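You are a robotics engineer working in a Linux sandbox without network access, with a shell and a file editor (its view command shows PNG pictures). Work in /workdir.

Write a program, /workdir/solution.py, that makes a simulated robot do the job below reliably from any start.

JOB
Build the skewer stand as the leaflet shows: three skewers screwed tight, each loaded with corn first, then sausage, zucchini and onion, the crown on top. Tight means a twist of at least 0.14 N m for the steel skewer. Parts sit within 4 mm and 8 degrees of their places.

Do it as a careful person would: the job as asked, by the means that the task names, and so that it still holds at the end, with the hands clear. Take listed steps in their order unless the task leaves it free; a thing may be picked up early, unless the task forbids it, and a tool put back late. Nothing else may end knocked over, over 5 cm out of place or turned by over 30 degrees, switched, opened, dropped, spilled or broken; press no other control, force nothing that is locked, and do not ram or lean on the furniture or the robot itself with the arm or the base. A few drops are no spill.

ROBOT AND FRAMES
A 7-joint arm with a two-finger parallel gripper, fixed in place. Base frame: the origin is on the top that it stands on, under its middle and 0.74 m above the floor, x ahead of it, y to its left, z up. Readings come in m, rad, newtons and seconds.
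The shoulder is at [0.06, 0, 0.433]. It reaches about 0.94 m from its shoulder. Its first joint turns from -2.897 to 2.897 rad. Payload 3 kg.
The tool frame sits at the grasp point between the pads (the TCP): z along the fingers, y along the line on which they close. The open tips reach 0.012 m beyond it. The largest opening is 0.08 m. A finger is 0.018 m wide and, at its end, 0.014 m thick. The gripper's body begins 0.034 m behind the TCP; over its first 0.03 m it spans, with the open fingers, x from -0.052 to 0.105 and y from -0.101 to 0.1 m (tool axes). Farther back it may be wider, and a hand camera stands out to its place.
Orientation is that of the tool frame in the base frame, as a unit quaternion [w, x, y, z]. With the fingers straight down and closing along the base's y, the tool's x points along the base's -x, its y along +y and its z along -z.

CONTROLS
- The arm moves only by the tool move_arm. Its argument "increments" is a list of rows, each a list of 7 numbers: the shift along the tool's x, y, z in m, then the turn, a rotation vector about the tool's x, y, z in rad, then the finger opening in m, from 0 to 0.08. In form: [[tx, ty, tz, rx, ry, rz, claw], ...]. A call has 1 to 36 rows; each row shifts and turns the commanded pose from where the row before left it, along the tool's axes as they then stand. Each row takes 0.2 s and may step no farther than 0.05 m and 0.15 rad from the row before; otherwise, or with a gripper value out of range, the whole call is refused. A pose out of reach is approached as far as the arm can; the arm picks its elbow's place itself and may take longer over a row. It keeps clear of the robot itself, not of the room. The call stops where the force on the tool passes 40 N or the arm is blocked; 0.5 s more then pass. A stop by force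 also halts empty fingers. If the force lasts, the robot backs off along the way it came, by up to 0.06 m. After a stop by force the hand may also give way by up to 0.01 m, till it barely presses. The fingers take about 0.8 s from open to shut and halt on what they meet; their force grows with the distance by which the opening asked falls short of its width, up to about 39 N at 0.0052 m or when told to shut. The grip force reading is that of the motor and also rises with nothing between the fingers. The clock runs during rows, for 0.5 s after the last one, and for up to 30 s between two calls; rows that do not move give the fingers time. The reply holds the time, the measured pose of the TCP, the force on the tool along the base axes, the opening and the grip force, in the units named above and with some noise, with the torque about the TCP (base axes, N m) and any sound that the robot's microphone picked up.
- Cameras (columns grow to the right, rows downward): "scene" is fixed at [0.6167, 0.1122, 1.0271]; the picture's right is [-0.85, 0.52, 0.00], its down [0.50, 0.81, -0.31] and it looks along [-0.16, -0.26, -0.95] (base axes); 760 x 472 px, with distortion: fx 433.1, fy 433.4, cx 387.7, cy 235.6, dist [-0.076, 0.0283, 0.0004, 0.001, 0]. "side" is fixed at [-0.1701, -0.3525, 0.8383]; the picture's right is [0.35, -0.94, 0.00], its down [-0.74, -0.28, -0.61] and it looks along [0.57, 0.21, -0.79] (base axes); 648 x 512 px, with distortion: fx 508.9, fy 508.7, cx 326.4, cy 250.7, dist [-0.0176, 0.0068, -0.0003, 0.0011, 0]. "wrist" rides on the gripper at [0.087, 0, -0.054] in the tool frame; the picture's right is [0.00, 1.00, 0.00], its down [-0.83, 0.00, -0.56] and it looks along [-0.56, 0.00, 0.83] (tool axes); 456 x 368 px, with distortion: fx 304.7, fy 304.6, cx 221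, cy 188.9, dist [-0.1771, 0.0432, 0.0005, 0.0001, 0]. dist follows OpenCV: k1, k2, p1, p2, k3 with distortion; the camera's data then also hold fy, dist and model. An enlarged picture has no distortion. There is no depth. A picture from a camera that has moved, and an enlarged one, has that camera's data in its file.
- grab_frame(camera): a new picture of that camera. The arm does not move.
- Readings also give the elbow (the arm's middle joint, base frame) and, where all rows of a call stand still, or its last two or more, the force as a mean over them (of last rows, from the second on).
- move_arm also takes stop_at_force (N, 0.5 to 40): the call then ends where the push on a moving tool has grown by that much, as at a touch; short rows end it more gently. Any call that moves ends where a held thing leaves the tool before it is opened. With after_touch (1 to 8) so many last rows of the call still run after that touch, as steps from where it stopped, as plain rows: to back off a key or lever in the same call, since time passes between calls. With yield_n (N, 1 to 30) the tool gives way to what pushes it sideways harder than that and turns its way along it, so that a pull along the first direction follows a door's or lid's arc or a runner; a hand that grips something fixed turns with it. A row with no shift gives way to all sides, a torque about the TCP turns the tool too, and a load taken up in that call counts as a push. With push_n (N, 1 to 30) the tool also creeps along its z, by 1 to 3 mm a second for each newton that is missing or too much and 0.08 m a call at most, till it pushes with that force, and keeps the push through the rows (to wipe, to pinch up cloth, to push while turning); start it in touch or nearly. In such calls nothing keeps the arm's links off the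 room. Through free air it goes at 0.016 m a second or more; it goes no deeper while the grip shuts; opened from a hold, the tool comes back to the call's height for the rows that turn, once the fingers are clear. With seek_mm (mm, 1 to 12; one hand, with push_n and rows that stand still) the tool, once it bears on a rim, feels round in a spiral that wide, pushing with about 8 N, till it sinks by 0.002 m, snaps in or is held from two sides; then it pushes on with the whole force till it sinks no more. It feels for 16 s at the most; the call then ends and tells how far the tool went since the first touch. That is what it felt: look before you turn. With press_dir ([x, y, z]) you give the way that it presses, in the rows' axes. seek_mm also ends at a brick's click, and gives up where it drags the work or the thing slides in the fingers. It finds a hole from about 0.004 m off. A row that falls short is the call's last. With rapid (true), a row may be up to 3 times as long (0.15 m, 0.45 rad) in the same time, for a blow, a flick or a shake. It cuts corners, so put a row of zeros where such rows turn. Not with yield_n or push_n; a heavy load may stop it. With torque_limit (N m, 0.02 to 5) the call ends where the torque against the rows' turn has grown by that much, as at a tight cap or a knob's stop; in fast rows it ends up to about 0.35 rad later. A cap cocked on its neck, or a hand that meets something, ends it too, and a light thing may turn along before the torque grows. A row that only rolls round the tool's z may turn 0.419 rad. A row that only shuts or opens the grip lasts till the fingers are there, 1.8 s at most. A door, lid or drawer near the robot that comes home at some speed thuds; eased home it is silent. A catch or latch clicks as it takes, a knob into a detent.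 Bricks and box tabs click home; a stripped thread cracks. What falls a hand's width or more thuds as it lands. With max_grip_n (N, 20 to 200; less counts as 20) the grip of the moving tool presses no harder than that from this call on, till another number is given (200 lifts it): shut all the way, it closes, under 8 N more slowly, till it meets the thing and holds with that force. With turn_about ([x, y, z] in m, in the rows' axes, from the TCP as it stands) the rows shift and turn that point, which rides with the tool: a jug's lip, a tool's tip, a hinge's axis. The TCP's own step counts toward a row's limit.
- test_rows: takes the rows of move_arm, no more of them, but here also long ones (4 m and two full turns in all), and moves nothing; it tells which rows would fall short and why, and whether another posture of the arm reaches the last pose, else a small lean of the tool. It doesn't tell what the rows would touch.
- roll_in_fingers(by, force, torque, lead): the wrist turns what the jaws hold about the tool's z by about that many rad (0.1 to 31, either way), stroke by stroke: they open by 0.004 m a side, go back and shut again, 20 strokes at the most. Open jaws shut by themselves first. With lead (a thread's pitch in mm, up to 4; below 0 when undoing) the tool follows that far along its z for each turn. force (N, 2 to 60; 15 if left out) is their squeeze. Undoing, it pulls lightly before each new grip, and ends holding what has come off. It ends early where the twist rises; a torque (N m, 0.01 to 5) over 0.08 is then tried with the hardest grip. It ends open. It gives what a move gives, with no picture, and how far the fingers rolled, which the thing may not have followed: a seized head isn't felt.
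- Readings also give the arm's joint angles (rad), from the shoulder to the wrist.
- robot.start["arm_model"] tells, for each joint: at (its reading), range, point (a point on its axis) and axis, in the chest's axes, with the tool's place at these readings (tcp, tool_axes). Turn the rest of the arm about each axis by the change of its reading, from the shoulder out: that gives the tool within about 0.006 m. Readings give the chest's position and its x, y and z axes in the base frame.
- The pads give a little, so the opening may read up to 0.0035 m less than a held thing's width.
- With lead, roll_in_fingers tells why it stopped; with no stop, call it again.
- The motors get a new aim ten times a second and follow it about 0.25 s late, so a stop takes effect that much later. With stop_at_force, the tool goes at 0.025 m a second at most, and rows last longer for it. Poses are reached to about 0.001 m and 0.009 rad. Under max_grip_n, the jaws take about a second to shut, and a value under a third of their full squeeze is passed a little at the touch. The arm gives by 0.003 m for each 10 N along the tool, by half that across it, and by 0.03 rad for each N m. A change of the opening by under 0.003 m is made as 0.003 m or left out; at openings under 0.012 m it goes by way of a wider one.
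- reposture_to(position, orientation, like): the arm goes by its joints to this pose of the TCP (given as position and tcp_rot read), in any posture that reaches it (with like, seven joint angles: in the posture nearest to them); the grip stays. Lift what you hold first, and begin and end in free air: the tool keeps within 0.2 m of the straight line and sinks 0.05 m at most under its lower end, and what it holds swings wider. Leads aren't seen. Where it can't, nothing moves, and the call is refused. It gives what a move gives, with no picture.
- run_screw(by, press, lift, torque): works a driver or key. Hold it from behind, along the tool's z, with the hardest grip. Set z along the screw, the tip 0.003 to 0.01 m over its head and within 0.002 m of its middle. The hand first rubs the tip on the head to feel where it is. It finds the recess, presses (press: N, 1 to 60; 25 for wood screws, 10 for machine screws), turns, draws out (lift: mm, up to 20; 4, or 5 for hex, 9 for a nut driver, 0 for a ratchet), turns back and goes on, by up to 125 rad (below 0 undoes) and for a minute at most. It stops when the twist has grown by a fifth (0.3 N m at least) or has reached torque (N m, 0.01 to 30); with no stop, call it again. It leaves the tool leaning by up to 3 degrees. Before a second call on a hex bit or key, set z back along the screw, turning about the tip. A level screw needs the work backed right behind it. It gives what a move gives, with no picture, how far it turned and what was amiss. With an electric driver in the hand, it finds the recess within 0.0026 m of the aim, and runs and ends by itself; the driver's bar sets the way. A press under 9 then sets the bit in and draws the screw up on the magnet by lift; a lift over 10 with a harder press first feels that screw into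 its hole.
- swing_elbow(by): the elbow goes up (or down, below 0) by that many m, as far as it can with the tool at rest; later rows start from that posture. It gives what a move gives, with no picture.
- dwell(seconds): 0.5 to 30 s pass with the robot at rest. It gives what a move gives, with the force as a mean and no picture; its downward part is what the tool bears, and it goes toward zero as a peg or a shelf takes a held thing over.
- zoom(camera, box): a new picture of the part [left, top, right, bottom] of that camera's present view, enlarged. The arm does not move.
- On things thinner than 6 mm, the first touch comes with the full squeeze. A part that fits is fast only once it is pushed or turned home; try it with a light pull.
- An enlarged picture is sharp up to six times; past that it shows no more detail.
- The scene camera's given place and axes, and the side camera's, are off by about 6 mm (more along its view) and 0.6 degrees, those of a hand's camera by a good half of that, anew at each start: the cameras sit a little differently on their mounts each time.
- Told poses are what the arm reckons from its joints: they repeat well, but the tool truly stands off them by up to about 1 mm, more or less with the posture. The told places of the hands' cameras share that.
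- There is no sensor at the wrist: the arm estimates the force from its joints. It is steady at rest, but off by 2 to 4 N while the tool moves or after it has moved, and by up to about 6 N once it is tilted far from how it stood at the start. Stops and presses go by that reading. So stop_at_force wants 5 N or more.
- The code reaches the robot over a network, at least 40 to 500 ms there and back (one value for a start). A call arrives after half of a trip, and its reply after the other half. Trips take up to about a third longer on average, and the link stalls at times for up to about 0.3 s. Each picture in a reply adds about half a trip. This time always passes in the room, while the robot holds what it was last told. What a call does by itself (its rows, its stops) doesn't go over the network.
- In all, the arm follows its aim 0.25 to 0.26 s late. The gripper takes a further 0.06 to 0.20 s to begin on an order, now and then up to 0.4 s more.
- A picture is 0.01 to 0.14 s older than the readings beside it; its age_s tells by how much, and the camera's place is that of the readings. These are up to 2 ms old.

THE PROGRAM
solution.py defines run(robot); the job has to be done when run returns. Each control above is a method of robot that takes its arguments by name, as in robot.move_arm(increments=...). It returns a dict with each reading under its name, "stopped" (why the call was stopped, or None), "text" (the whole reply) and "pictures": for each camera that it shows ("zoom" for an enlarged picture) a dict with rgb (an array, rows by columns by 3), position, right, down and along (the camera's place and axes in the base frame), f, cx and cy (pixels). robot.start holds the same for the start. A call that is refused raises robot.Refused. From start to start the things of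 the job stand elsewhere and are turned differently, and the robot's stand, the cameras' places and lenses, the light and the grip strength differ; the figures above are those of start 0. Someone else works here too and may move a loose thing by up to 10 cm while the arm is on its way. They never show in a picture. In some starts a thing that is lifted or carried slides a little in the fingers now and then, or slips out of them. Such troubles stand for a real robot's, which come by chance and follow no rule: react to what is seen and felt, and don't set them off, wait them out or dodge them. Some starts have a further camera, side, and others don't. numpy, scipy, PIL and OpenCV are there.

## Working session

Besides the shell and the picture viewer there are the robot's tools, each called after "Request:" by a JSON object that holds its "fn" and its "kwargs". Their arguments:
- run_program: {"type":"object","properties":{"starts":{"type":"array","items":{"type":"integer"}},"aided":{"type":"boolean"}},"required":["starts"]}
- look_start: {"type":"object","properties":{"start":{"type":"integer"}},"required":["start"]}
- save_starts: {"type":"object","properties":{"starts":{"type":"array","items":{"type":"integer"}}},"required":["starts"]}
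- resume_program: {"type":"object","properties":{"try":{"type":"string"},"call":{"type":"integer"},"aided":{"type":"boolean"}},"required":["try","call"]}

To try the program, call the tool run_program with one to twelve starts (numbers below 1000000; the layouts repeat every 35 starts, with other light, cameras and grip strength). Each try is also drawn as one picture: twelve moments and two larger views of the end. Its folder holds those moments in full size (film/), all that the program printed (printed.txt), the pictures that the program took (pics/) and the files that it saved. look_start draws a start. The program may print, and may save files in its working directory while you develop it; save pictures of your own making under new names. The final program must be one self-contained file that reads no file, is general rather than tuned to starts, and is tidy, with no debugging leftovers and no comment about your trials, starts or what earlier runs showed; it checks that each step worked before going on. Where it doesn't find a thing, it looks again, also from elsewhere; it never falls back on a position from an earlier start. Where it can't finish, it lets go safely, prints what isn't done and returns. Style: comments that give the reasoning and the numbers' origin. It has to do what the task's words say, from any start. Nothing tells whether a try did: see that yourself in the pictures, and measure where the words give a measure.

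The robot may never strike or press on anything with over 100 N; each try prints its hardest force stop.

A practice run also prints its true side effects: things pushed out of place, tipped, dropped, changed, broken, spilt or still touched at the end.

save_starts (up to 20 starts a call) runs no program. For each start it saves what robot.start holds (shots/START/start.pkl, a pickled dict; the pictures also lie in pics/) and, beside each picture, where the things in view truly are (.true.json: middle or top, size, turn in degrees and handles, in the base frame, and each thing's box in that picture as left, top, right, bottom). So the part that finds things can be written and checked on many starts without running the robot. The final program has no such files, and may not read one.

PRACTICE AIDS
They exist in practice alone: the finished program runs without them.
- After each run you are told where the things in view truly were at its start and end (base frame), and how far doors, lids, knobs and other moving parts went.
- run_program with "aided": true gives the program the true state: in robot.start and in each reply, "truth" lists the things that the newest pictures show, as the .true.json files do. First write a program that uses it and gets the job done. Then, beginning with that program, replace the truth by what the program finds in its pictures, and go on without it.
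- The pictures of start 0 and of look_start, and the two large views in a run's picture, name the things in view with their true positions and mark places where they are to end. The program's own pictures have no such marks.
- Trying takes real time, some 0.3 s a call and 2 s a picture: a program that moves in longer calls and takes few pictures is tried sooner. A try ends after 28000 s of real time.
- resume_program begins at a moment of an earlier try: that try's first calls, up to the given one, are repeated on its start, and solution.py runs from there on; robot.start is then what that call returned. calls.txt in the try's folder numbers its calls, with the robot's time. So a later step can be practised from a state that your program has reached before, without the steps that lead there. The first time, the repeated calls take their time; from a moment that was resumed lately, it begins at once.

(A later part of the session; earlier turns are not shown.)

```bash
cd /workdir; ls; ls src dev; wc -l src/*.py; cat src/a_base.py src/b_view.py
```

```text
dev
pics
runs
shots
solution.py
src
src_022
src_027
src_035
start0
dev:
aid.py
ba0.py
brief.sh
c0.py
cal.pkl
common.py
corners.pkl
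data.py
dims.py
e1.py
e10.py
e11.py
e12.py
e13.py
e14.py
e15.py
e16.py
e17.py
e18.py
e19.py
e2.py
e20.py
e3.py
e4.py
e5.py
e6.py
e7.py
e8.py
e9.py
hand.py
lib.py
mk.py
mont.py
names.py
rooms.pkl
sub.py
sv.py
t0.py
t1.py
t10.py
t11.py
t12.py
t13.py
t14.py
t15.py
t16.py
t17.py
t18.py
t19.py
t2.py
t20.py
t21.py
t22.py
t23.py
t24.py
t25.py
t26.py
t27.py
t28.py
t29.py
t3.py
t30.py
t31.py
t32.py
t33.py
t34.py
t35.py
t4.py
t40.py
t41.py
t42.py
t43.py
t44.py
t45.py
t46.py
t47.py
t48.py
t5.py
t50.py
t51.py
t52.py
t53.py
t54.py
t55.py
t56.py
t57.py
t58.py
t59.py
t6.py
t60.py
t61.py
t62.py
t63.py
t64.py
t65.py
t66.py
t7.py
t8.py
t8b.py
t9.py
trace.py

src:
a_base.py
b_view.py
c_room.py
d_fit.py
e_spot.py
e_tshapes.py
f_world.py
g_arm.py
h_plan.py
i_scout.py
j_hand.py
k_job.py
   90 src/a_base.py
  105 src/b_view.py
   85 src/c_room.py
  133 src/d_fit.py
  131 src/e_spot.py
   55 src/e_tshapes.py
  210 src/f_world.py
  143 src/g_arm.py
  338 src/h_plan.py
  256 src/i_scout.py
  180 src/j_hand.py
  153 src/k_job.py
 1879 total
"""Build the upright skewer stand of the leaflet.

The hand camera surveys the table, is calibrated on the pan, and then looks at each part
again just before it is taken and just before it is put on. Lengths are in m, angles in
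rad; a pose is a 4 x 4 matrix. Sizes of parts, room and hand were measured in calibrated
pictures, except where a comment names the robot's description.
"""
from collections import namedtuple
from contextlib import suppress
from copy import copy
from functools import cache, partial
from itertools import chain, permutations, product, repeat

import cv2
import numpy as np
from scipy.spatial import cKDTree
from scipy.spatial.transform import Rotation

UP = np.array([0.0, 0.0, 1.0])
TURN = 2 * np.pi


# ---------------------------------------------------------------------------- geometry

def pose(position=(0, 0, 0), turn=(0, 0, 0)):
    """A pose from a position and either a rotation vector or a matrix of axes."""
    result = np.eye(4)
    result[:3, :3] = turn if np.ndim(turn) == 2 else Rotation.from_rotvec(turn).as_matrix()
    result[:3, 3] = position
    return result


def place(frame, points):
    return np.asarray(points) @ frame[:3, :3].T + frame[:3, 3]


def inverse(frame):
    return pose(-frame[:3, 3] @ frame[:3, :3], frame[:3, :3].T)


def shifted(frame, by):
    return pose(by) @ frame


def rotation_vector(matrix):
    return Rotation.from_matrix(matrix[:3, :3]).as_rotvec()


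def unit(vectors):
    return vectors / (np.linalg.norm(vectors, axis=-1, keepdims=True) + 1e-12)


def dot(a, b):
    return (a * b).sum(-1, keepdims=True)


def heading(vector):
    return np.arctan2(vector[1], vector[0])


def level(angle):
    """The level unit vector with this heading."""
    return np.stack([np.cos(angle), np.sin(angle), np.zeros_like(angle)], -1)


def wrap(angle, period=TURN):
    return (angle + period / 2) % period - period / 2


def tilt(frame):
    return np.arccos(np.clip(frame[2, 2], -1, 1))


def apart(a, b):
    """Distance on the table's plane."""
    return np.linalg.norm(np.asarray(a)[..., :2] - np.asarray(b)[..., :2], axis=-1)


def circle(radius, height, count=48, centre=(0, 0, 0)):
    return radius * level(np.arange(count) * TURN / count) + height * UP + centre


def line(start, end, step):
    count = int(np.ceil(np.linalg.norm(np.subtract(end, start)) / step)) + 1
    return np.linspace(start, end, count)


def ramp(value, low, high):
    """0 at low, 1 at high and straight between."""
    return np.clip((value - low) / (high - low), 0, 1)


# ---------------------------------------------------------------------------- pictures

class Camera:
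    """What all pictures of the hand camera share: its true seat and its colour cast."""

    def __init__(self, start):
        model = start["arm_model"]
        tool = pose(start["position"], np.transpose(model["tool_axes"]))
        self.seat = inverse(tool) @ self.told_pose(start["pictures"]["wrist"])
        self.error = np.eye(4)
        self.doubt = 0.005  # how far the told place may be off until it is calibrated
        self.wood = np.zeros(2)

    @staticmethod
    def told_pose(picture):
        axes = np.stack([picture[name] for name in ("right", "down", "along")], 1)
        return pose(picture["position"], Rotation.from_matrix(axes).as_matrix())


class View:
    """One picture of the hand camera, read by points in the base frame."""

    def __init__(self, picture, camera, opening):
        self.camera, self.opening = camera, opening
        self.told = camera.told_pose(picture)
        self.tool = self.told @ inverse(camera.seat)
        self.focal = np.array([picture["f"], picture.get("fy", picture["f"])])
        self.middle = np.array([picture["cx"], picture["cy"]])
        self.distortion = picture.get("dist", (0, 0, 0, 0, 0))
        self.rgb = cv2.GaussianBlur(picture["rgb"].astype(np.float32), (0, 0), 0.7)
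        self.open = np.ones(self.rgb.shape[:2], np.uint8)
        self.open[:2], self.open[-2:], self.open[:, :2], self.open[:, -2:] = 0, 0, 0, 0
        for side in (-1, 1):
            self.hide(place(self.tool, self.finger(side)))

    def finger(self, side):
        """Corners round a finger, in tool axes, grown by the doubt in the camera's seat."""
        grow, inner = self.camera.doubt, self.opening / 2
        return [(x * (0.011 + grow), side * (inner + y), z)
                for x in (-1, 1)
                for y, z in ((-grow, 0.013 + grow), (0.016 + grow, 0.013 + grow),
                             (-grow, -0.03), (0.03 + grow, -0.03))]

    def hide(self, corners):
        """Leave out the part of the picture that a near body with these corners covers."""
        hull = cv2.convexHull(np.round(self.pixels(corners)).astype(np.int32))
        cv2.fillConvexPoly(self.open, hull, 0)

    @property
    def pose(self):
        return self.told @ self.camera.error

    @property
    def eye(self):
        return self.pose[:3, 3]

    def footprint(self):
        """Middle and half the side of a square that holds what the view shows of the table."""
        axis = self.pose[:3, 2]
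        reach = self.eye[2] / max(-axis[2], 0.6)
        return self.eye + reach * axis, min(0.9 * reach, 0.45)

    def pixels(self, points, error=None):
        frame = self.pose if error is None else self.told @ error
        local = (np.asarray(points) - frame[:3, 3]) @ frame[:3, :3]
        flat = local[..., :2] / np.maximum(local[..., 2:], 1e-4)
        # The lens model holds only inside the picture: keep what lies far out, far out.
        x, y = flat[..., 0].clip(-3, 3), flat[..., 1].clip(-3, 3)
        k1, k2, p1, p2, k3 = self.distortion
        r2 = np.minimum(x * x + y * y, 1.6)
        gain = 1 + r2 * (k1 + r2 * (k2 + r2 * k3))
        bent = np.stack([x * gain + 2 * p1 * x * y + p2 * (r2 + 2 * x * x),
                         y * gain + 2 * p2 * x * y + p1 * (r2 + 2 * y * y)], -1)
        return bent * self.focal + self.middle

    def read(self, pixels):
        """Colours at a grid of pixels, and whether each is in open view."""
        grid = np.atleast_2d(pixels.T).T.astype(np.float32).reshape(len(pixels), -1, 2)
        rgb = cv2.remap(self.rgb, grid, None, cv2.INTER_LINEAR, borderMode=cv2.BORDER_REPLICATE)
        seen = cv2.remap(self.open, grid, None, cv2.INTER_NEAREST) > 0
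        return rgb.reshape(*pixels.shape[:-1], 3), seen.reshape(pixels.shape[:-1])

    def tones(self, points):
        """Brightness, warmth and pinkness at these points, and whether each is seen.

        All three are logarithms, so shadow changes only the first. Warmth (red over blue)
        and pinkness (red and blue over green) count from the table's wood, which takes out
        the colour cast of the light and the camera.
        """
        rgb, seen = self.read(self.pixels(points))
        red, green, blue = np.moveaxis(np.log(rgb + 4), -1, 0)
        return Tones((red + green + blue) / 3, red - blue - self.camera.wood[0],
                     red + blue - 2 * green - self.camera.wood[1], seen)


Tones = namedtuple("Tones", "bright warm pink seen")


def plan_grid(centre, half, cell, height):
    """Points of a level square, as rows by columns by 3."""
    steps = np.arange(-half, half + cell / 2, cell)
    x, y = np.meshgrid(steps + centre[0], steps + centre[1])
    return np.stack([x, y, np.full_like(x, height)], -1)
```

```bash
cd /workdir; cat src/h_plan.py
```

```text
# ---------------------------------------------------------------------------- planning

SEATED, THREAD_START = 0.014, 0.017  # underside of a skewer that is screwed home, or only set on
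TIPS = SEATED + SKEWER_LENGTH
NEEDED = {"skewer": 3, **{kind: 3 for kind in FOODS}, "crown": 1}
LEVELS = dict(zip(NEEDED, np.cumsum([SEATED, FOOT_HEIGHT, *(food.height for food in FOODS.values())])))
HOVER = 0.21  # with the TCP this high, the fingers pass 0.028 over the tips
NEAR = 0.045  # the last look is taken this far before a grip
ABOVE = 0.008  # a held part is lined up this far over what it goes on
RELEASE = 0.012  # the fingers open this much wider than a part to let it go
ENOUGH, LEAST = 0.012, 0.002  # a gap that covers all errors of the plan, and the least that is tried
REGRIP = 0.008  # what it costs, weighed as lost gap, to set a part down and take it anew
# Height of the TCP over a part's underside, and the width held there. The fingertips stay
# 0.004 over the table; a skewer's tip stays 0.015 short of the hand's body.
GRIPS = {"skewer": (0.136, 2 * ROD_RADIUS), "crown": (0.025, 2 * KNOB_RADIUS),
         **{kind: (0.016, 2 * food.radius) for kind, food in FOODS.items()}}
YAWS = np.array([pose(turn=angle * UP) for angle in np.radians(np.arange(0, 360, 7.5))])
SURE = 0.6  # belief in a part: one close look at a real one gives about this, a false one far less
# A plan's path runs from its goal back up; its work is the turn or the pull that is made there.
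Plan = namedtuple("Plan", "merit gap path opening work", defaults=[None])
Route = namedtuple("Route", "gap path")


class Part:
    """A part and its pose: in the base frame, or in tool axes while it is held."""

    def __init__(self, kind, frame, belief=1.0):
        self.kind, self.pose, self.belief = kind, frame, belief
        self.seen_from = np.inf  # the distance of the look that gave the pose
        self.misses = 0  # how often the hand has come for it in vain

    @property
    def spot(self):
        return self.pose[:3, 3]


def backed(tools, directions, distance):
    result = np.array(tools)
    result[..., :3, 3] += directions * distance
    return result


def ways_out(tools, aside=None):
    """Paths from these poses up to HOVER: along the fingers, straight up, outward, or aside."""
    along, up = -tools[:, :3, 2], np.broadcast_to(UP, (len(tools), 3))
    outward = unit(UP + unit((tools[:, :3, 3] - SHOULDER) * [1, 1, 0]))
    ways = [(along, along), (along, up), (up, up), (along, outward)]
    if aside is not None:
        ways.append((unit(aside + 0.5 * up), unit(aside + 3 * up)))
    paths = []
    for first, then in ways:
        near = backed(tools, first, NEAR)
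        top = backed(near, then, (HOVER - near[:, 2, 3:]).clip(0) / then[:, 2:])
        stops = [tools + (near - tools) * share for share in (0, 0.5, 1)]
        paths.append(np.stack(stops + [near + (top - near) * share for share in (0.25, 0.5, 0.75, 1)], 1))
    return np.concatenate(paths)


def descents(tools, drop):
    """Upright paths of this length that end in these poses."""
    return np.stack([backed(tools, UP, rise) for rise in np.linspace(0, drop, 2 + int(drop / 0.03))], 1)


def turn_between(tools, other):
    return Rotation.from_matrix(tools[:, :3, :3] @ other[:3, :3].T).magnitude()


def best_first(plans):
    return sorted((plan for plan in plans if plan.gap > LEAST), key=lambda plan: -plan.merit)


class Layout:
    """What is known to be where, and the ways for the hand between it."""

    def __init__(self, room, pan=None):
        self.room, self.pan = room, pan
        self.loose = []
        self.order = (0, 1, 2)  # the studs in the order of work, in thirds of a turn from the handle's opposite
        self.stacks = [[], [], []]  # the kinds on each stud, from the bottom up; the crown counts to the last
        self.bumps = []  # tool poses at which the arm met something that no plan foresaw

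    def stud(self, index, height=0.0):
        return self.pan @ pose(STUD_CIRCLE * level(np.pi + self.order[index] * TURN / 3) + height * UP)

    def home(self, kind, index):
        """Where a part belongs on the stand."""
        return self.pan @ pose(LEVELS[kind] * UP, np.pi * UP) if kind == "crown" else self.stud(index, LEVELS[kind])

    def built(self, without=None):
        """The parts on the stand, but for those on the stud of that number."""
        return [Part(kind, self.home(kind, index))
                for index, stack in enumerate(self.stacks) if index != without for kind in stack]

    def missing(self, kind):
        return NEEDED[kind] - sum(stack.count(kind) for stack in self.stacks)

    def likely(self):
        """The loose parts that are sure, and as many doubtful ones as are still missing."""
        parts = []
        for kind in NEEDED:
            missing = self.missing(kind)
            known = sorted((part for part in self.loose if part.kind == kind), key=lambda part: -part.belief)
            parts += [part for rank, part in enumerate(known) if rank < missing or missing and part.belief >= SURE]
        return parts

    def points(self, without=None):
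        """Points on everything but one loose part, or but what is on the stud of that number."""
        parts = self.likely()
        if isinstance(without, Part):  # whatever else is thought to be in its very place is a mistake
            parts = [part for part in parts if apart(part.spot, without.spot) > 0.02]
        parts += [] if self.pan is None else [Part("pan", self.pan), *self.built(without)]
        return np.vstack([np.zeros((0, 3))] + [place(part.pose, part_points(part.kind)) for part in parts])

    def gaps(self, paths, opening, held=None, without=None, joints=True):
        """The least gap along each path; -1 where the table or, if asked, the joints forbid it."""
        hand, count = hand_boxes(opening), paths.shape[1]
        free = least_over_corners(self.room.headroom, paths[:, 0], hand) > 0.0015
        if joints:
            free &= Posture(paths.reshape(-1, 4, 4)).possible().reshape(-1, count).all(1)
        gaps, points = np.where(free, AMPLE, -1.0), self.points(without)
        boxes = hand + (part_boxes(held.kind, held.pose) if held else [])
        for tools in (paths[:, :1], paths[:, 1:]):  # most paths fail at their goal already
            live = gaps > 0
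            if tools[live].size:
                least = self.room.clearance(tools[live].reshape(-1, 4, 4), boxes, points).reshape(live.sum(), -1).min(1)
                gaps[live] = np.minimum(gaps[live], least)
        return gaps

    def merits(self, paths, gaps):
        """How good paths are. A gap counts in full up to ENOUGH; all else is weighed as lost gap."""
        arm, ends = Posture(paths[:, 0]), paths[:, 0]
        merit = np.minimum(gaps, ENOUGH) + 0.1 * gaps
        merit -= 0.003 * ramp(abs(wrap(arm.twist - TWIST_MIDDLE)), TWIST_PLAY - 0.5, TWIST_PLAY)
        merit -= 0.006 * (ramp(arm.span, 0.69, arm.STRETCHED) + ramp(arm.span, 0.26, 0.22))
        # A folded arm, or a wrist that is nearly straight, makes the elbow swing far aside.
        merit -= 0.003 * ramp(arm.span, 0.34, 0.22) + 0.003 * ramp(arm.wrist_bend, 0.6, 0.0)
        for bump in self.bumps:
            merit -= 0.01 * ramp(apart(ends[:, :3, 3], bump[:3, 3]), 0.1, 0.05) * ramp(turn_between(ends, bump), 0.8, 0)
        return merit

    def ranked(self, paths, opening, cost, like, **options):
        """The best plans for these paths. Between equals, little turning from like wins."""
        gaps = self.gaps(paths, opening, **options)
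        merit = self.merits(paths, gaps) - cost - 0.0003 * turn_between(paths[:, 0], like)
        return [Plan(merit[k], gaps[k], paths[k], opening) for k in np.argsort(-merit)[:6]]

    def plan_take(self, part, like, puts=None):
        """Ways to grip a part, best first; puts gives the ways to put on a part that is held so.

        The hand leans only as far as it must: for reach, or to clear a wall or the robot.
        A slice at the very end of the reach is taken a little high and short of its middle.
        """
        height, width = GRIPS[part.kind]
        opening, found = min(width + 0.018, 0.08), []
        # On the skewers the fingers must stand between the crown's arms: the camera is over one, or opposite.
        turns, yaws = (YAWS[:9:8], THIRDS) if part.kind == "crown" else (YAWS[:1], YAWS)
        for lean in (0, 0.15, 0.3, 0.45, 0.6, 0.75):
            if any(plan.merit > ENOUGH + 0.001 - 0.008 * lean for plan in found):
                break
            spots = [(0, 0)] + ([(0, 0.004), (0.004, 0.004)] if part.kind in FOODS else [])
            for turn, pitch, (short, high) in product(turns, {lean, -min(lean, 0.45)}, spots):
                rise = 0 if part.kind == "skewer" else max(high, 0.006 * np.sin(lean))
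                grip = turn @ pose((short, 0, height + rise)) @ FINGERS_DOWN @ pose(turn=(0, pitch, 0))
                cost = 0.008 * lean + 0.5 * (short + high)
                if puts:
                    later = [plan.merit for plan in puts(Part(part.kind, inverse(grip)))]
                    cost += np.clip(ENOUGH - max(later, default=-1), 0, REGRIP)
                found += self.ranked(ways_out(part.pose @ yaws @ grip), opening, cost, like, without=part)
        return best_first(found)

    def best_pull(self, part, like):
        """The shift along the table that makes a slice easiest to grip; None if none makes it easier."""
        def ease(shift):
            moved, trial = Part(part.kind, shifted(part.pose, shift)), copy(self)
            trial.loose = [moved if other is part else other for other in self.loose]
            plans = trial.plan_take(moved, like)
            return max([plan.merit for plan in plans], default=-1) - 0.03 * np.linalg.norm(shift)

        others, pulls = cKDTree(self.points(part)), []
        for length, angle in product((0.03, 0.06, 0.09), bearing(part.spot) + np.radians(np.arange(90, 271, 22.5))):
            rims = np.vstack([circle(FOODS[part.kind].radius, 0.005, 16, part.spot + share * length * level(angle))
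                              for share in (0.4, 0.7, 1)])
            level_way = np.ptp(self.room.headroom(rims)) < 0.001
            if level_way and min(others.query(rims)[0].min(), self.room.distance(rims).min()) > 0.008:
                pulls.append(length * level(angle))
        eases = [ease(pull) for pull in pulls]
        return pulls[np.argmax(eases)] if max(eases, default=-1) > ease(np.zeros(3)) + 0.003 else None

    def plan_drag(self, part, pull, like):
        """Ways to pull a slice out of a nook with the corner of one fingertip in its hole, best first.

        The other finger leads, so the hand's wide body stays 0.04 farther out than for a grip.
        Rolled by 0.1 the corner dips by over 0.001, and the leading finger clears the board.
        """
        found, yaws = [], np.concatenate([YAWS @ pose(turn=k * TURN / len(YAWS) / 3 * UP) for k in range(3)])
        for side, roll, pitch in product((-1, 1), (0.1, 0.2), (-0.3, -0.2, -0.14, 0.14, 0.2, 0.3)):
            hand = pose(turn=(0, pitch, 0)) @ pose((-np.copysign(0.009, pitch), side * 0.04, 0.012)) @ FINGERS_DOWN
            strokes = np.stack([
                shifted(part.pose, share * pull) @ yaws
                @ pose((top_of(part.kind) - 0.001) * UP, (-side * np.interp(share, (0, 1 / 3), (roll, 0.1)), 0, 0)) @ hand
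                for share in np.linspace(0, 1, 7)], 1)
            strokes = strokes[side * strokes[:, -1, :3, 1] @ unit(pull) > 0.5]
            after = np.concatenate([strokes, descents(strokes[:, -1], 0.1)], 1)
            gaps = self.gaps(after.reshape(-1, 1, 4, 4), 0.08, without=part).reshape(len(after), -1).min(1)
            for k in [k for k in np.argsort(-gaps)[:12] if gaps[k] > LEAST]:
                cost = 0.008 * (roll + abs(abs(pitch) - 0.2)) + max(ENOUGH - gaps[k], 0)
                found += [plan._replace(work=inverse(strokes[k, 0]) @ strokes[k]) for plan in self.ranked(
                    ways_out(strokes[k, :1], unit(pull)), 0.08, cost, like, without=part)]
        return best_first(found)

    def adapted(self, plan, planned, part):
        """A plan to take a part, moved to the part's newest pose; None if it is no longer good there."""
        middle = GRIPS[part.kind][0] * UP
        turn = rotation_vector(part.pose @ inverse(planned))
        if part.kind != "crown":
            turn = np.cross(planned[:3, 2], part.pose[:3, 2])
        change = pose(place(part.pose, middle), turn) @ pose(-place(planned, middle))
        path = change @ plan.path
        gap = self.gaps(path[None], plan.opening, without=part)[0]
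        good = gap > max(LEAST, min(plan.gap, ENOUGH) - 0.004) and np.linalg.norm(turn) < 0.1
        return plan._replace(gap=gap, path=path) if good and apart(part.spot, planned[:3, 3]) < 0.02 else None

    def plan_put(self, held, goal, entry, like, **options):
        """Ways to lower a held part straight down to a goal, from just over the height entry."""
        tools = goal @ (THIRDS if held.kind == "crown" else YAWS) @ inverse(held.pose)
        paths = descents(tools, entry + ABOVE - goal[2, 3])
        # With the camera over the stand, the stacks would hide the pan's outline.
        inward = unit((self.pan - goal)[:3, 3] * [1, 1, 0]) * (held.kind != "crown")
        cost = 0.002 * (tools[:, :3, 0] @ inward).clip(0)
        return best_first(self.ranked(paths, GRIPS[held.kind][1] + RELEASE, cost, like, **options))

    def plan_load(self, held, index, like):
        """Ways to thread a slice on a skewer, till the tip is 0.01 short of the hand's body.

        The crown is brought right down, unless the hand has to lean too far for that.
        """
        if held.kind == "crown":
            home = self.home("crown", index)
            return self.plan_put(held, home, TIPS, like) or self.plan_put(held, shifted(home, 0.015 * UP), TIPS, like)
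        depth = 0.024 + inverse(held.pose)[2, 3]
        return self.plan_put(held, self.stud(index, TIPS - depth), TIPS, like, without=index)

    def plan_turn(self, index, grip, drop, opening, sweeps):
        """Ways to come down by drop to a grip (in a stud's axes) and turn clockwise about the stud.

        Of the sweeps given (as steps of YAWS), a longer one wins if there is room for it.
        """
        paths = descents(self.stud(index) @ YAWS[::-1] @ grip, drop)
        gaps = self.gaps(paths, opening, without=index)
        ease = self.merits(paths, gaps)
        found = []
        for sweep in sweeps:
            least_gap, least_ease = (np.min([np.roll(values, -k) for k in range(sweep + 1)], 0)
                                     for values in (gaps, ease))
            first, angle = least_ease.argmax(), sweep * TURN / len(YAWS)
            found.append(Plan(least_ease[first] + 0.003 * np.log(angle), least_gap[first], paths[first], opening, angle))
        return found

    def plan_strokes(self, index, held=None):
        """Ways to spin a skewer down by its rod, best first: one that is held, or that is on its stud."""
        if held and tilt(held.pose) < np.pi - 0.65:
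            return []  # the fingers would hide its foot from the camera
        height = GRIPS["skewer"][0]
        grips = [inverse(held.pose)] if held else [
            pose(height * UP) @ FINGERS_DOWN @ pose(turn=(0, pitch, 0)) for pitch in (0, 0.3, 0.45, 0.6)]
        drop = STUD_TOP + ABOVE - THREAD_START if held else HOVER - height - THREAD_START
        return best_first([one for grip in grips for one in self.plan_turn(
            index, pose(THREAD_START * UP) @ grip, drop, 0.02, range(8, 37, 4))])

    def plan_tighten(self, index):
        """Ways to grip a skewer's foot and turn it by up to 15 degrees, best first.

        The hand leans by 32 degrees, so that the rod passes in front of its body, and by 7
        degrees to either side, so that it passes beside the camera's stalk.
        """
        found = []
        for side in (-1, 1):
            turn = Rotation.align_vectors([UP, (1, 0, 0)], [unit(np.array([0.62, 0.14 * side, -1])), (1, 0, 0)],
                                          weights=[np.inf, 1])[0].as_matrix()
            grip = pose(0.025 * UP, turn) @ pose((-0.003, 0, -0.009))
            found += self.plan_turn(index, grip, HOVER - 0.025, 0.04, [2])
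        return best_first(found)

    def best_order(self):
        """The order of the studs in which the hand has most room to reach each foot between the skewers before."""
        def least_gap(order, index):
            trial = Layout(self.room, self.pan)
            trial.order, trial.stacks = order, [["skewer"]] * index
            return max((plan.gap for plan in trial.plan_tighten(index)), default=-1)
        return max(permutations(range(3)), key=lambda order: min(least_gap(order, index) for index in range(3)))

    def route(self, start, goal, opening, held=None):
        """Poses from one place over the table to another: the lowest arc with room to spare."""
        a, b = polar(start), polar(goal)
        hang = max(0.012, GRIPS[held.kind][0]) if held else 0.012
        ends = self.gaps(np.array([[start], [goal]]), opening, held, joints=False)
        best_gap, best = -np.inf, None
        for height, (inner, outer), upright in product(
                (TIPS + hang + 0.025, 0.29, 0.35, 0.43), ((0, 1), (0.36, 0.6), (0.38, 0.42)), (1, 0)):
            vias = [from_polar([angle, np.clip(radius, inner, outer), max(z, height), twist, *np.multiply(lean, upright)])
                    for angle, radius, z, twist, *lean in (a, b)]
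            legs = arc(start, vias[0]), arc(*vias) + arc(vias[1], goal)
            # Wherever the hand is, it must get away: the first leg need only get no nearer to anything.
            first, rest = (self.gaps(np.array(leg)[:, None], opening, held, joints=leg is legs[1]).min() for leg in legs)
            gap, path = min(rest, first + max(0, 2 * LEAST - ends[0])), legs[0] + legs[1]
            if gap > best_gap + 0.001:
                best_gap, best = gap, path
            if gap >= max(min(0.025, *(ends - 0.001)), 2 * LEAST):
                break
        return Route(best_gap, best)

    def vantage(self, point, used):
        """A pose from which the camera sees a place well, away from the eyes used before."""
        tools = np.array([
            hand_pose(SHOULDER * [1, 1, 0] + radius * level(bearing(point) + aside) + height * UP, twist, pitch)
            for aside, radius, height, twist, pitch in product(
                (-0.3, 0, 0.3), (0.33, 0.42, 0.51, 0.6), (0.24, 0.31), TURN / 4 * np.arange(-1, 3), (0, 0.3, 0.55))])
        # The camera's place and axis in the tool frame, from the robot's description.
        eyes, axes = tools[:, :3] @ (0.087, 0, -0.054, 1), tools[:, :3, :3] @ (-0.56, 0, 0.83)
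        sight = unit(point - eyes)
        cost = np.linalg.norm(point - eyes, axis=1) + 0.8 * (1 - dot(sight, axes)[:, 0]) + 0.6 * (1 + sight[:, 2])
        cost += sum(0.2 * ramp(np.linalg.norm(eyes - eye, axis=1), 0.15, 0.0) for eye in used)
        gaps = self.gaps(tools[:, None], 0.08)
        return next((tools[k] for k in np.argsort(cost) if gaps[k] > 0.025 and self.room.in_line(eyes[k], point)), None)

    def free_places(self, kind, near):
        """Level places with room for a part and the fingers, nearest first. Steel shows only on wood."""
        places = plan_grid(SHOULDER, 0.6, 0.03, 0.0).reshape(-1, 3)
        places = places[ramp(apart(places, SHOULDER), 0.36, 0.56) % 1 > 0]
        places = places[[self.room.on_table(one, 0.1) for one in places]]
        beyond = self.room.past_board(places)
        places[beyond < 0, 2] = BOARD_HEIGHT
        room = np.minimum(cKDTree(self.points()[:, :2]).query(places[:, :2])[0], self.room.distance(places) - 0.06)
        room = np.minimum(room, (abs(beyond) if kind in FOODS else beyond) + 0.01)
        room[apart(places, self.pan[:3, 3]) < PAN_RADIUS] = 0
        return places[np.argsort(0.05 * apart(places, near) - np.minimum(room, 0.08))]
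```

```bash
cd /workdir; cat src/k_job.py
```

```text
# ---------------------------------------------------------------------------- the job

TRIES = 8  # for each part
LEAD = 0.001  # the thread's pitch
SPIN = 23.0  # a skewer is seated after three turns; its rod then slips in the fingers, at about 0.1 N m
TIGHT = 0.14  # N m, as the job asks


class Builder(Handler):
    """The leaflet's steps. Each can be begun again after a setback."""

    def steps(self):
        steps = {"find the parts": self.survey}
        for index in range(3):
            steps[f"screw on skewer {index + 1}"] = partial(self.screw_on, index)
            steps[f"tighten skewer {index + 1}"] = partial(self.tighten, index)
        for kind, index in product(FOODS, range(3)):
            steps[f"put {kind} on skewer {index + 1}"] = partial(self.load, kind, index)
        return {**steps, "put the crown on": partial(self.load, "crown", 2)}

    def persist(self, name, step, recover):
        """Do a step, recovering and trying again after each setback; returns whether it is done."""
        for attempt in range(TRIES):
            try:
                if attempt:
                    recover()
                step()
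                return True
            except (Setback, self.robot.Refused) as why:
                print(f"Try {attempt + 1} to {name} failed: {why}")
        return False

    def fetch(self, kind, puts):
        """Take the part of this kind that is surest and, of equals, nearest to the robot."""
        self.unwind()
        self.search({kind: 1})
        parts = [part for part in self.layout.loose if part.kind == kind]
        if not parts:
            raise Setback(f"no {kind} is to be seen")
        self.take(min(parts, key=lambda part: apart(part.spot, SHOULDER) - 2 * part.belief + 0.3 * part.misses), puts)

    def turning(self, index, start, angle, step=0.13, lead=0.0):
        """Poses that turn the hand clockwise about a stud, sinking by lead for each turn."""
        stud = self.layout.stud(index)
        return [stud @ pose(-lead * part / TURN * UP, -part * UP) @ inverse(stud) @ start
                for part in np.linspace(0, angle, 2 + int(abs(angle) / step))[1:]]

    def set_on(self, index):
        """Set a skewer on its stud. Returns the plan for turning it, with the fingers still on its rod."""
        self.fetch("skewer", lambda held: self.layout.plan_strokes(index, held))
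        plan = self.first_in_reach(self.layout.plan_strokes(index, self.held), "screw the skewer on")
        down = plan._replace(path=np.array([shifted(plan.path[0], -0.004 * UP), plan.path[-1]]))
        self.lower_onto(down, (THREAD_START + STUD_TOP) / 2)
        self.held = None
        self.layout.stacks[index].append("skewer")
        return plan

    def reach_down(self, plans, what):
        """Put the open fingers round a skewer that is on its stud. Returns the plan for turning it."""
        plan = self.first_in_reach(plans, f"grip the skewer's {what}")
        self.arm.opening = plan.opening
        self.travel(plan.path[-1])
        self.way_out = plan.path
        self.move(plan.path[::-1], stop_at_force=TOUCH + 2)
        return plan

    def screw_on(self, index):
        """Spin a skewer down by its rod, stroke by stroke."""
        plan = self.reach_down(self.layout.plan_strokes(index), "rod") if self.layout.stacks[index] else self.set_on(index)
        start = self.arm.tool
        self.way_out = descents(start[None], HOVER - start[2, 3])[0]
        # Each stroke returns the way it went, so the fingers find the rod where they left
        # it. Only an upright hand turns quickly without straying.
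        step = 0.3 if tilt(start) > np.pi - 0.05 else 0.14
        there = [start, *self.turning(index, start, plan.work, step, LEAD)]
        there, back = there + there[-1:] * 2, there[::-1] + there[:1] * 2
        rows = self.arm.rows(there + back, start, [0.0] * len(there) + [plan.opening] * len(back))
        self.arm.opening = plan.opening
        for _ in range(int(np.ceil(SPIN / plan.work))):
            if not self.arm.send(rows, rapid=True):
                raise Setback(self.arm.reading["stopped"])
        self.withdraw()

    def wrench(self, index, start, plan):
        """Grip a skewer's foot, turn it, let go and turn back. Returns the twist that was felt."""
        def torque():
            return self.arm.reading["wrist_torque"][2]

        self.arm.grip(0.0, max_grip_n=200)
        if abs(self.arm.reading["opening"] - 2 * FOOT_RADIUS) > 0.004:
            raise Setback("the skewer's foot is not between the fingers")
        before = torque()
        self.move(self.turning(index, start, plan.work, 0.03))
        loaded = torque()
        self.arm.grip(plan.opening)
        twist = loaded - (before + torque()) / 2
        self.move([start])
        return twist

    def tighten(self, index):
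        """The thin rod slips before it is tight, so the last turns are made by the foot.

        There the pads slip at about 0.25 N m, which the thread bears. The torque reading
        wanders by 0.08 N m, so the twist has to be felt in two of four turns.
        """
        self.unwind()
        self.follow_pan()
        plan = self.reach_down(self.layout.plan_tighten(index), "foot")
        start = self.arm.tool
        twists = [self.wrench(index, start, plan) for _ in range(4)]
        self.withdraw()
        self.follow_pan()
        if sorted(twists)[-2] < TIGHT:
            raise Setback("the skewer does not feel tight")

    def load(self, kind, index):
        layout, stack = self.layout, self.layout.stacks[index]
        if kind not in stack:
            self.fetch(kind, lambda held: layout.plan_load(held, index, self.arm.tool))
            plan = self.first_in_reach(layout.plan_load(self.held, index, self.arm.tool), f"put the {kind} on")
            self.lower_onto(plan, TIPS - 0.008)
            self.let_go()
            stack.append(kind)
            self.withdraw()
        self.arm.grip(0.08)
        if not self.in_place(Part(kind, layout.home(kind, index))):
            # It may only be hidden. It has gone astray if there is a loose one too many.
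            if self.search({kind: layout.missing(kind) + 1}):
                stack.remove(kind)
                raise Setback(f"the {kind} is not on the stand")
            print(f"The {kind} went on, but could not be seen in its place.")

    def stand_clear(self):
        """Leave the hand empty and high over the table."""
        self.get_free()
        if self.held:
            self.set_down()
        if self.layout:
            angle, _, _, twist, _, _ = polar(self.arm.tool)
            self.travel(from_polar([angle, 0.4, 0.4, twist, 0, 0]))


def run(robot):
    builder = Builder(robot)
    left = builder.steps()
    for name, step in list(left.items()):
        if not builder.persist(name, step, builder.recover):
            break
        del left[name]
    builder.persist("take the hand away", builder.stand_clear, builder.get_free)
    print(f"Not done: {', '.join(left)}." if left else "The stand is built.")
```

```bash
cd /workdir; cat src/g_arm.py src/j_hand.py
```

```text
# ---------------------------------------------------------------------------- the arm

FINGERS_DOWN = pose(turn=np.diag([-1.0, 1.0, -1.0]))
TOUCH = 6.0  # N; the force reading wanders by up to 4 N in motion


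def bearing(point):
    return heading(point - SHOULDER)


def hand_pose(position, twist, pitch=0.0):
    """Fingers down; with a pitch above 0 the hand leans away from its camera."""
    position = np.asarray(position, float)
    return pose(position, (bearing(position) + twist) * UP) @ FINGERS_DOWN @ pose(turn=(0, pitch, 0))


def polar(tool):
    """A tool pose as bearing, radius, height, twist and lean (two numbers)."""
    position, turn = tool[:3, 3], (tool @ FINGERS_DOWN)[:3, :3]
    _, _, z, w = Rotation.from_matrix(turn).as_quat()
    yaw = 2 * np.arctan2(z, w)
    lean = rotation_vector(pose(turn=-yaw * UP)[:3, :3] @ turn)
    twist = wrap(yaw - bearing(position) - TWIST_MIDDLE) + TWIST_MIDDLE
    return np.array([bearing(position), apart(position, SHOULDER), position[2], twist, *lean[:2]])


def from_polar(numbers):
    angle, radius, height, twist, *lean = numbers
    position = SHOULDER * [1, 1, 0] + radius * level(angle) + height * UP
    return pose(position, (angle + twist) * UP) @ pose(turn=(*lean, 0)) @ FINGERS_DOWN


def arc(start, end):
    """Poses from one to another, round the shoulder and within the last joint's range."""
    a, b = polar(start), polar(end)
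    change = b - a
    length = np.linalg.norm([change[0] * max(a[1], b[1]), change[1], change[2]])
    angle = abs(change[0] + change[3]) + np.linalg.norm(change[4:])
    count = int(np.ceil(max(length / 0.045, angle / 0.135, 1e-9)))
    return [from_polar(a + change * k / count) for k in range(1, count + 1)]


def straight(start, end):
    shift, turn = end[:3, 3] - start[:3, 3], rotation_vector(end @ inverse(start))
    count = int(np.ceil(max(np.linalg.norm(shift) / 0.049, np.linalg.norm(turn) / 0.148, 1e-9)))
    return [pose(start[:3, 3] + shift * k / count, pose(turn=turn * k / count)[:3, :3] @ start[:3, :3])
            for k in range(1, count + 1)]


class Arm:
    """Moves are worked out from the measured pose, so that errors do not add up."""

    def __init__(self, robot):
        self.robot, self.reading = robot, robot.start
        self.opening = min(robot.start["opening"], 0.08)

    @property
    def tool(self):
        w, x, y, z = self.reading["tcp_rot"]
        return pose(self.reading["position"], Rotation.from_quat([x, y, z, w]).as_matrix())

    def rows(self, poses, start=None, openings=None):
        """The robot rounds each row to four decimals, so each row makes up for those before it."""
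        reached, rows = self.tool if start is None else start, []
        for goal, opening in zip(poses, openings or repeat(self.opening)):
            step = inverse(reached) @ goal
            row = np.r_[step[:3, 3], rotation_vector(step), opening].round(4)
            reached = reached @ pose(row[:3], row[3:6])
            rows.append(row.tolist())
        return rows

    def send(self, rows, **options):
        """Run rows; returns whether they ran to their end."""
        for first in range(0, len(rows), 36):
            self.reading = self.robot.move_arm(increments=rows[first:first + 36], **options)
            if self.reading["stopped"]:
                return False
        return True

    def still(self, count):
        return [[0.0] * 6 + [float(self.opening)]] * count

    def follow(self, poses, rest=0, **options):
        """Go through these poses in steps that a row allows, then stand for some rows."""
        steps = [step for a, b in zip([self.tool, *poses], poses) for step in straight(a, b)]
        return self.send(self.rows(steps) + self.still(rest), **options)

    def steer(self, point, target, steps):
        """Sink by 0.001 at a time, bringing a point of the tool over a target.

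        The joints stick and slip by about 0.001 of the tool's way, so corrections at rest
        only hunt to and fro. In steady small steps the arm follows to 0.0002.
        """
        for count in range(steps):
            off = (target - place(self.tool, point)) * [1, 1, 0]
            if count and np.linalg.norm(off) < 0.0003:
                break
            self.follow([shifted(self.tool, (0.7 if count else 1) * off - 0.001 * UP)])

    def sink(self, depth, gently=0.0):
        """Go straight down till something is touched; over the first part in steps of 0.001."""
        stops = [*np.arange(0.001, min(gently, depth), 0.001), depth]
        return self.follow([shifted(self.tool, -stop * UP) for stop in stops], stop_at_force=TOUCH)

    def grip(self, opening, **options):
        self.opening = opening
        self.send(self.still(1), **options)

    def reaches(self, poses):
        """Ask the robot whether it can follow these poses."""
        picks = np.unique(np.linspace(0, len(poses) - 1, 36).astype(int))
        reply = self.robot.test_rows(increments=self.rows([poses[k] for k in picks]))
        return "every row is in reach" in reply["text"]

    @property
    def winding(self):
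        """How far the upper arm's two turning joints have run against each other."""
        return abs(self.reading["joint angles"][2])

    def lift_elbow(self):
        """The arm picks its elbow's place itself, but the plans reckon with an elbow that is up.

        Once the upper arm is wound by nearly a quarter turn, lifting would wind it further.
        """
        out = unit(Posture(self.tool[None]).wrist[0] - SHOULDER)
        left, elbow = unit(np.cross(UP, out)), self.reading["elbow"] - SHOULDER
        if abs(np.arctan2(elbow @ left, elbow @ np.cross(out, left))) > 0.2 and self.winding < 1.4:
            self.reading = self.robot.swing_elbow(by=0.1)

    def swing_to(self, goal):
        """Go by the joints into the posture with the elbow straight above the forearm.

        On long sweeps by rows the elbow drifts aside, towards the post of the robot's stand.
        """
        x, y, z, w = map(float, Rotation.from_matrix(goal[:3, :3]).as_quat())
        angle, radius, _, twist, _, _ = map(float, polar(goal))
        lean = 3 * (radius - 0.52)  # the upper arm's, by the arm's model
        self.reading = self.robot.reposture_to(
            position=[float(value) for value in goal[:3, 3]], orientation=[w, x, y, z],
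            like=[angle, lean, 0.0, 2.3, 0.0, 1.2, -twist])
        self.send(self.still(1))


# ---------------------------------------------------------------------------- handling parts

# Where a part catches on a rim, it is tried again this far aside (tool axes), on two rings
# round the aim. The camera is least sure along x, so that comes first.
PECKS = [np.zeros(3), *circle(0.0011, 0, 6)[[0, 3, 1, 4, 2, 5]], *circle(0.0022, 0, 10)[[0, 5, 1, 6, 9, 4, 2, 7, 8, 3]]]


def squared(frame, height):
    """A part's pose in tool axes once the flat pads have closed on it at this height."""
    axis = unit(frame[:3, 2] * [1, 0, 1])
    turn = pose(turn=np.cross(frame[:3, 2], axis)) @ frame
    return pose(place(frame, height * UP) * [1, 0, 1] - height * axis, turn[:3, :3])


class Handler(Scout):
    """Takes parts, watches them in the fingers, and lets them go."""

    def __init__(self, robot):
        super().__init__(robot)
        self.in_sight = None  # the held part's pose as the camera measured it last

    def first_in_reach(self, plans, what):
        for plan in plans[:4]:
            route = self.layout.route(self.arm.tool, plan.path[-1], self.arm.reading["opening"], self.held)
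            if route.gap > LEAST and self.arm.reaches(route.path + list(plan.path[::-1])):
                return plan
        raise Setback(f"there is no way to {what}")

    def in_vain(self, part, plan, why):
        """Note a failed try, so that the next goes for another part or comes from another side."""
        part.misses += 1
        self.layout.bumps.append(plan.path[0])
        return Setback(f"the {part.kind} {why}")

    def close_in(self, part, planner):
        """Bring the open fingers to just before a part, looking on the way. Returns the plan."""
        for _ in range(3):
            plan = self.first_in_reach(planner(), f"reach the {part.kind}")
            planned = part.pose
            self.arm.opening = 0.08
            self.travel(plan.path[-1])
            views = [self.look()]
            self.notice(views[0])
            self.watch_pan(views[0])
            if part not in self.layout.loose or part.belief < SURE:
                raise self.in_vain(part, plan, "is not where it was")
            self.locate(part, views)
            plan = self.layout.adapted(plan, planned, part)
            if plan is None:
                continue
            planned, self.way_out, self.arm.opening = part.pose, plan.path, plan.opening
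            self.move(plan.path[:1:-1], rest=2)
            views.append(self.look())
            if not self.locate(part, views):
                raise self.in_vain(part, plan, "does not look as it should")
            plan = self.layout.adapted(plan, planned, part)
            if plan is not None:
                self.way_out = plan.path
                return plan
            self.withdraw()
        raise Setback(f"the {part.kind} cannot be approached")

    def make_room(self, part):
        """Pull a slice to a better place, if it lies where the hand would hardly get round it."""
        if any(plan.gap > ENOUGH / 2 for plan in self.layout.plan_take(part, self.arm.tool)):
            return
        pull = self.layout.best_pull(part, self.arm.tool)
        if pull is None or not self.layout.plan_drag(part, pull, self.arm.tool):
            return
        plan = self.close_in(part, lambda: self.layout.plan_drag(part, pull, self.arm.tool))
        self.move([shifted(plan.path[0], 0.005 * UP)])
        self.arm.sink(0.009, gently=0.009)
        self.move(self.arm.tool @ plan.work[1:], push_n=TOUCH)
        part.pose, part.seen_from = shifted(part.pose, pull), np.inf
        self.way_out = descents(self.arm.tool[None], 0.1)[0]
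        self.withdraw()

    def take(self, part, puts):
        if part.kind in FOODS:
            self.make_room(part)
        plan = self.close_in(part, lambda: self.layout.plan_take(part, self.arm.tool, puts))
        height, width = GRIPS[part.kind]
        self.move(plan.path[1::-1], stop_at_force=TOUCH)
        self.arm.grip(0.0, max_grip_n=20 if part.kind in FOODS else 200)  # food gets the gentlest grip
        self.held = Part(part.kind, squared(inverse(self.arm.tool) @ part.pose, height))
        self.in_sight = self.measure_held(self.look(), self.held.pose, 0.002).pose
        if not self.gripping():
            self.let_go()
            raise self.in_vain(part, plan, "is not between the fingers")
        self.layout.loose.remove(part)
        self.withdraw()

    def gripping(self):
        """Whether the opening fits the held part; the pads give by up to 0.0035."""
        return -0.004 < self.arm.reading["opening"] - GRIPS[self.held.kind][1] < 0.003

    def measure_held(self, view, guess, reach):
        doubt = np.array([0.5, 0.5, 0.5, 12, 12, 12 * (self.held.kind == "crown")]) * reach
        if self.held.kind == "skewer":
            doubt[2:5] = 0
        found = fit(SHAPES[self.held.kind], view.tool @ guess, [view], doubt, reach)
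        return found._replace(pose=inverse(view.tool) @ found.pose)

    def check_grip(self, view):
        """Compare the held part with how it looked when it was gripped, and follow it if it has slid."""
        if not self.gripping():
            raise Setback(f"the {self.held.kind} has slipped")
        now = likelier(*(self.measure_held(view, self.in_sight, reach) for reach in (0.002, 0.008)))
        outline = circle(0.015, top_of(self.held.kind), 8)
        before, after = (view.pixels(place(view.tool @ frame, outline)) for frame in (self.in_sight, now.pose))
        slide = np.linalg.norm(after - before, axis=1).mean() * np.linalg.norm(place(view.tool, now.pose[:3, 3]) - view.eye) / view.focal[0]
        if now.support < 0.3 or slide > 0.002:
            raise Setback(f"the {self.held.kind} has slid in the fingers")
        if slide > 0.0007:
            self.held.pose = squared(now.pose @ inverse(self.in_sight) @ self.held.pose, GRIPS[self.held.kind][0])
            self.in_sight = now.pose

    def let_go(self):
        self.arm.grip(min(GRIPS[self.held.kind][1] + RELEASE, 0.08))
        self.held = None

    def set_down(self):
        """Stand the held part on a free, level place, to take it anew."""
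        held = self.held
        for spot_ in self.layout.free_places(held.kind, self.arm.tool[:3, 3])[:12]:
            yaws = YAWS[:16:4] if held.kind == "crown" else YAWS[:1]
            plans = [plan for yaw in yaws for plan in self.layout.plan_put(held, pose(spot_) @ yaw, HOVER - GRIPS[held.kind][0], self.arm.tool)]
            plans = [plan for plan in plans if plan.gap > ENOUGH]
            if plans:
                break
        plan = self.first_in_reach(plans, f"set the {held.kind} down")
        self.travel(plan.path[-1])
        self.way_out = plan.path
        self.move([shifted(plan.path[0], 0.02 * UP)])
        self.arm.sink(0.028, gently=0.028)
        part = Part(held.kind, self.layout.room.flat(self.arm.tool @ held.pose))
        self.let_go()
        self.layout.loose.append(part)
        self.withdraw()

    def lower_onto(self, plan, deep_enough):
        """Line the held part up by eye and lower it along a plan, till its underside is deep enough."""
        on_pan = inverse(self.layout.pan) @ plan.path[0] @ self.held.pose
        drop = plan.path[-1, 2, 3] - plan.path[0, 2, 3]
        self.travel(plan.path[-1])
        self.way_out = descents(plan.path[:1], max(drop, HOVER - plan.path[0, 2, 3]))[0]
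        for aside in PECKS:
            view = self.look()
            self.check_grip(view)
            self.locate_pan(view)
            goal = self.layout.pan @ on_pan @ inverse(self.held.pose)
            goal = shifted(goal, goal[:3, :3] @ aside * [1, 1, 0])
            self.arm.steer(self.held.pose[:3, 3], place(goal, self.held.pose[:3, 3]), 4)
            self.arm.sink(self.arm.tool[2, 3] - goal[2, 3], gently=2.5 * ABOVE)
            if self.gripping() and (self.arm.tool @ self.held.pose)[2, 3] < deep_enough:
                return
            self.move([shifted(goal, (drop + 0.003) * UP), shifted(goal, drop * UP)], rest=1)
        raise Setback(f"the {self.held.kind} does not go on")

    def get_free(self):
        """Open the fingers unless they hold a loose part, and get the hand up."""
        if self.held and not self.gripping():
            self.let_go()
        elif not self.held and self.arm.reading["grip_force"] > 5:
            self.arm.grip(min(self.arm.reading["opening"] + RELEASE, 0.08))
        self.withdraw()

    def recover(self):
        """After a setback: get the hand up and empty, and find out where things are now."""
        held, below = self.held, self.arm.tool[:3, 3] * [1, 1, 0]
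        self.get_free()
        if held and not self.held:
            self.arm.opening = 0.08
            self.search({held.kind: len(self.sure_of(held.kind)) + 1}, [below])
        if self.surveyed:
            self.follow_pan()
        if self.held:
            self.set_down()
```

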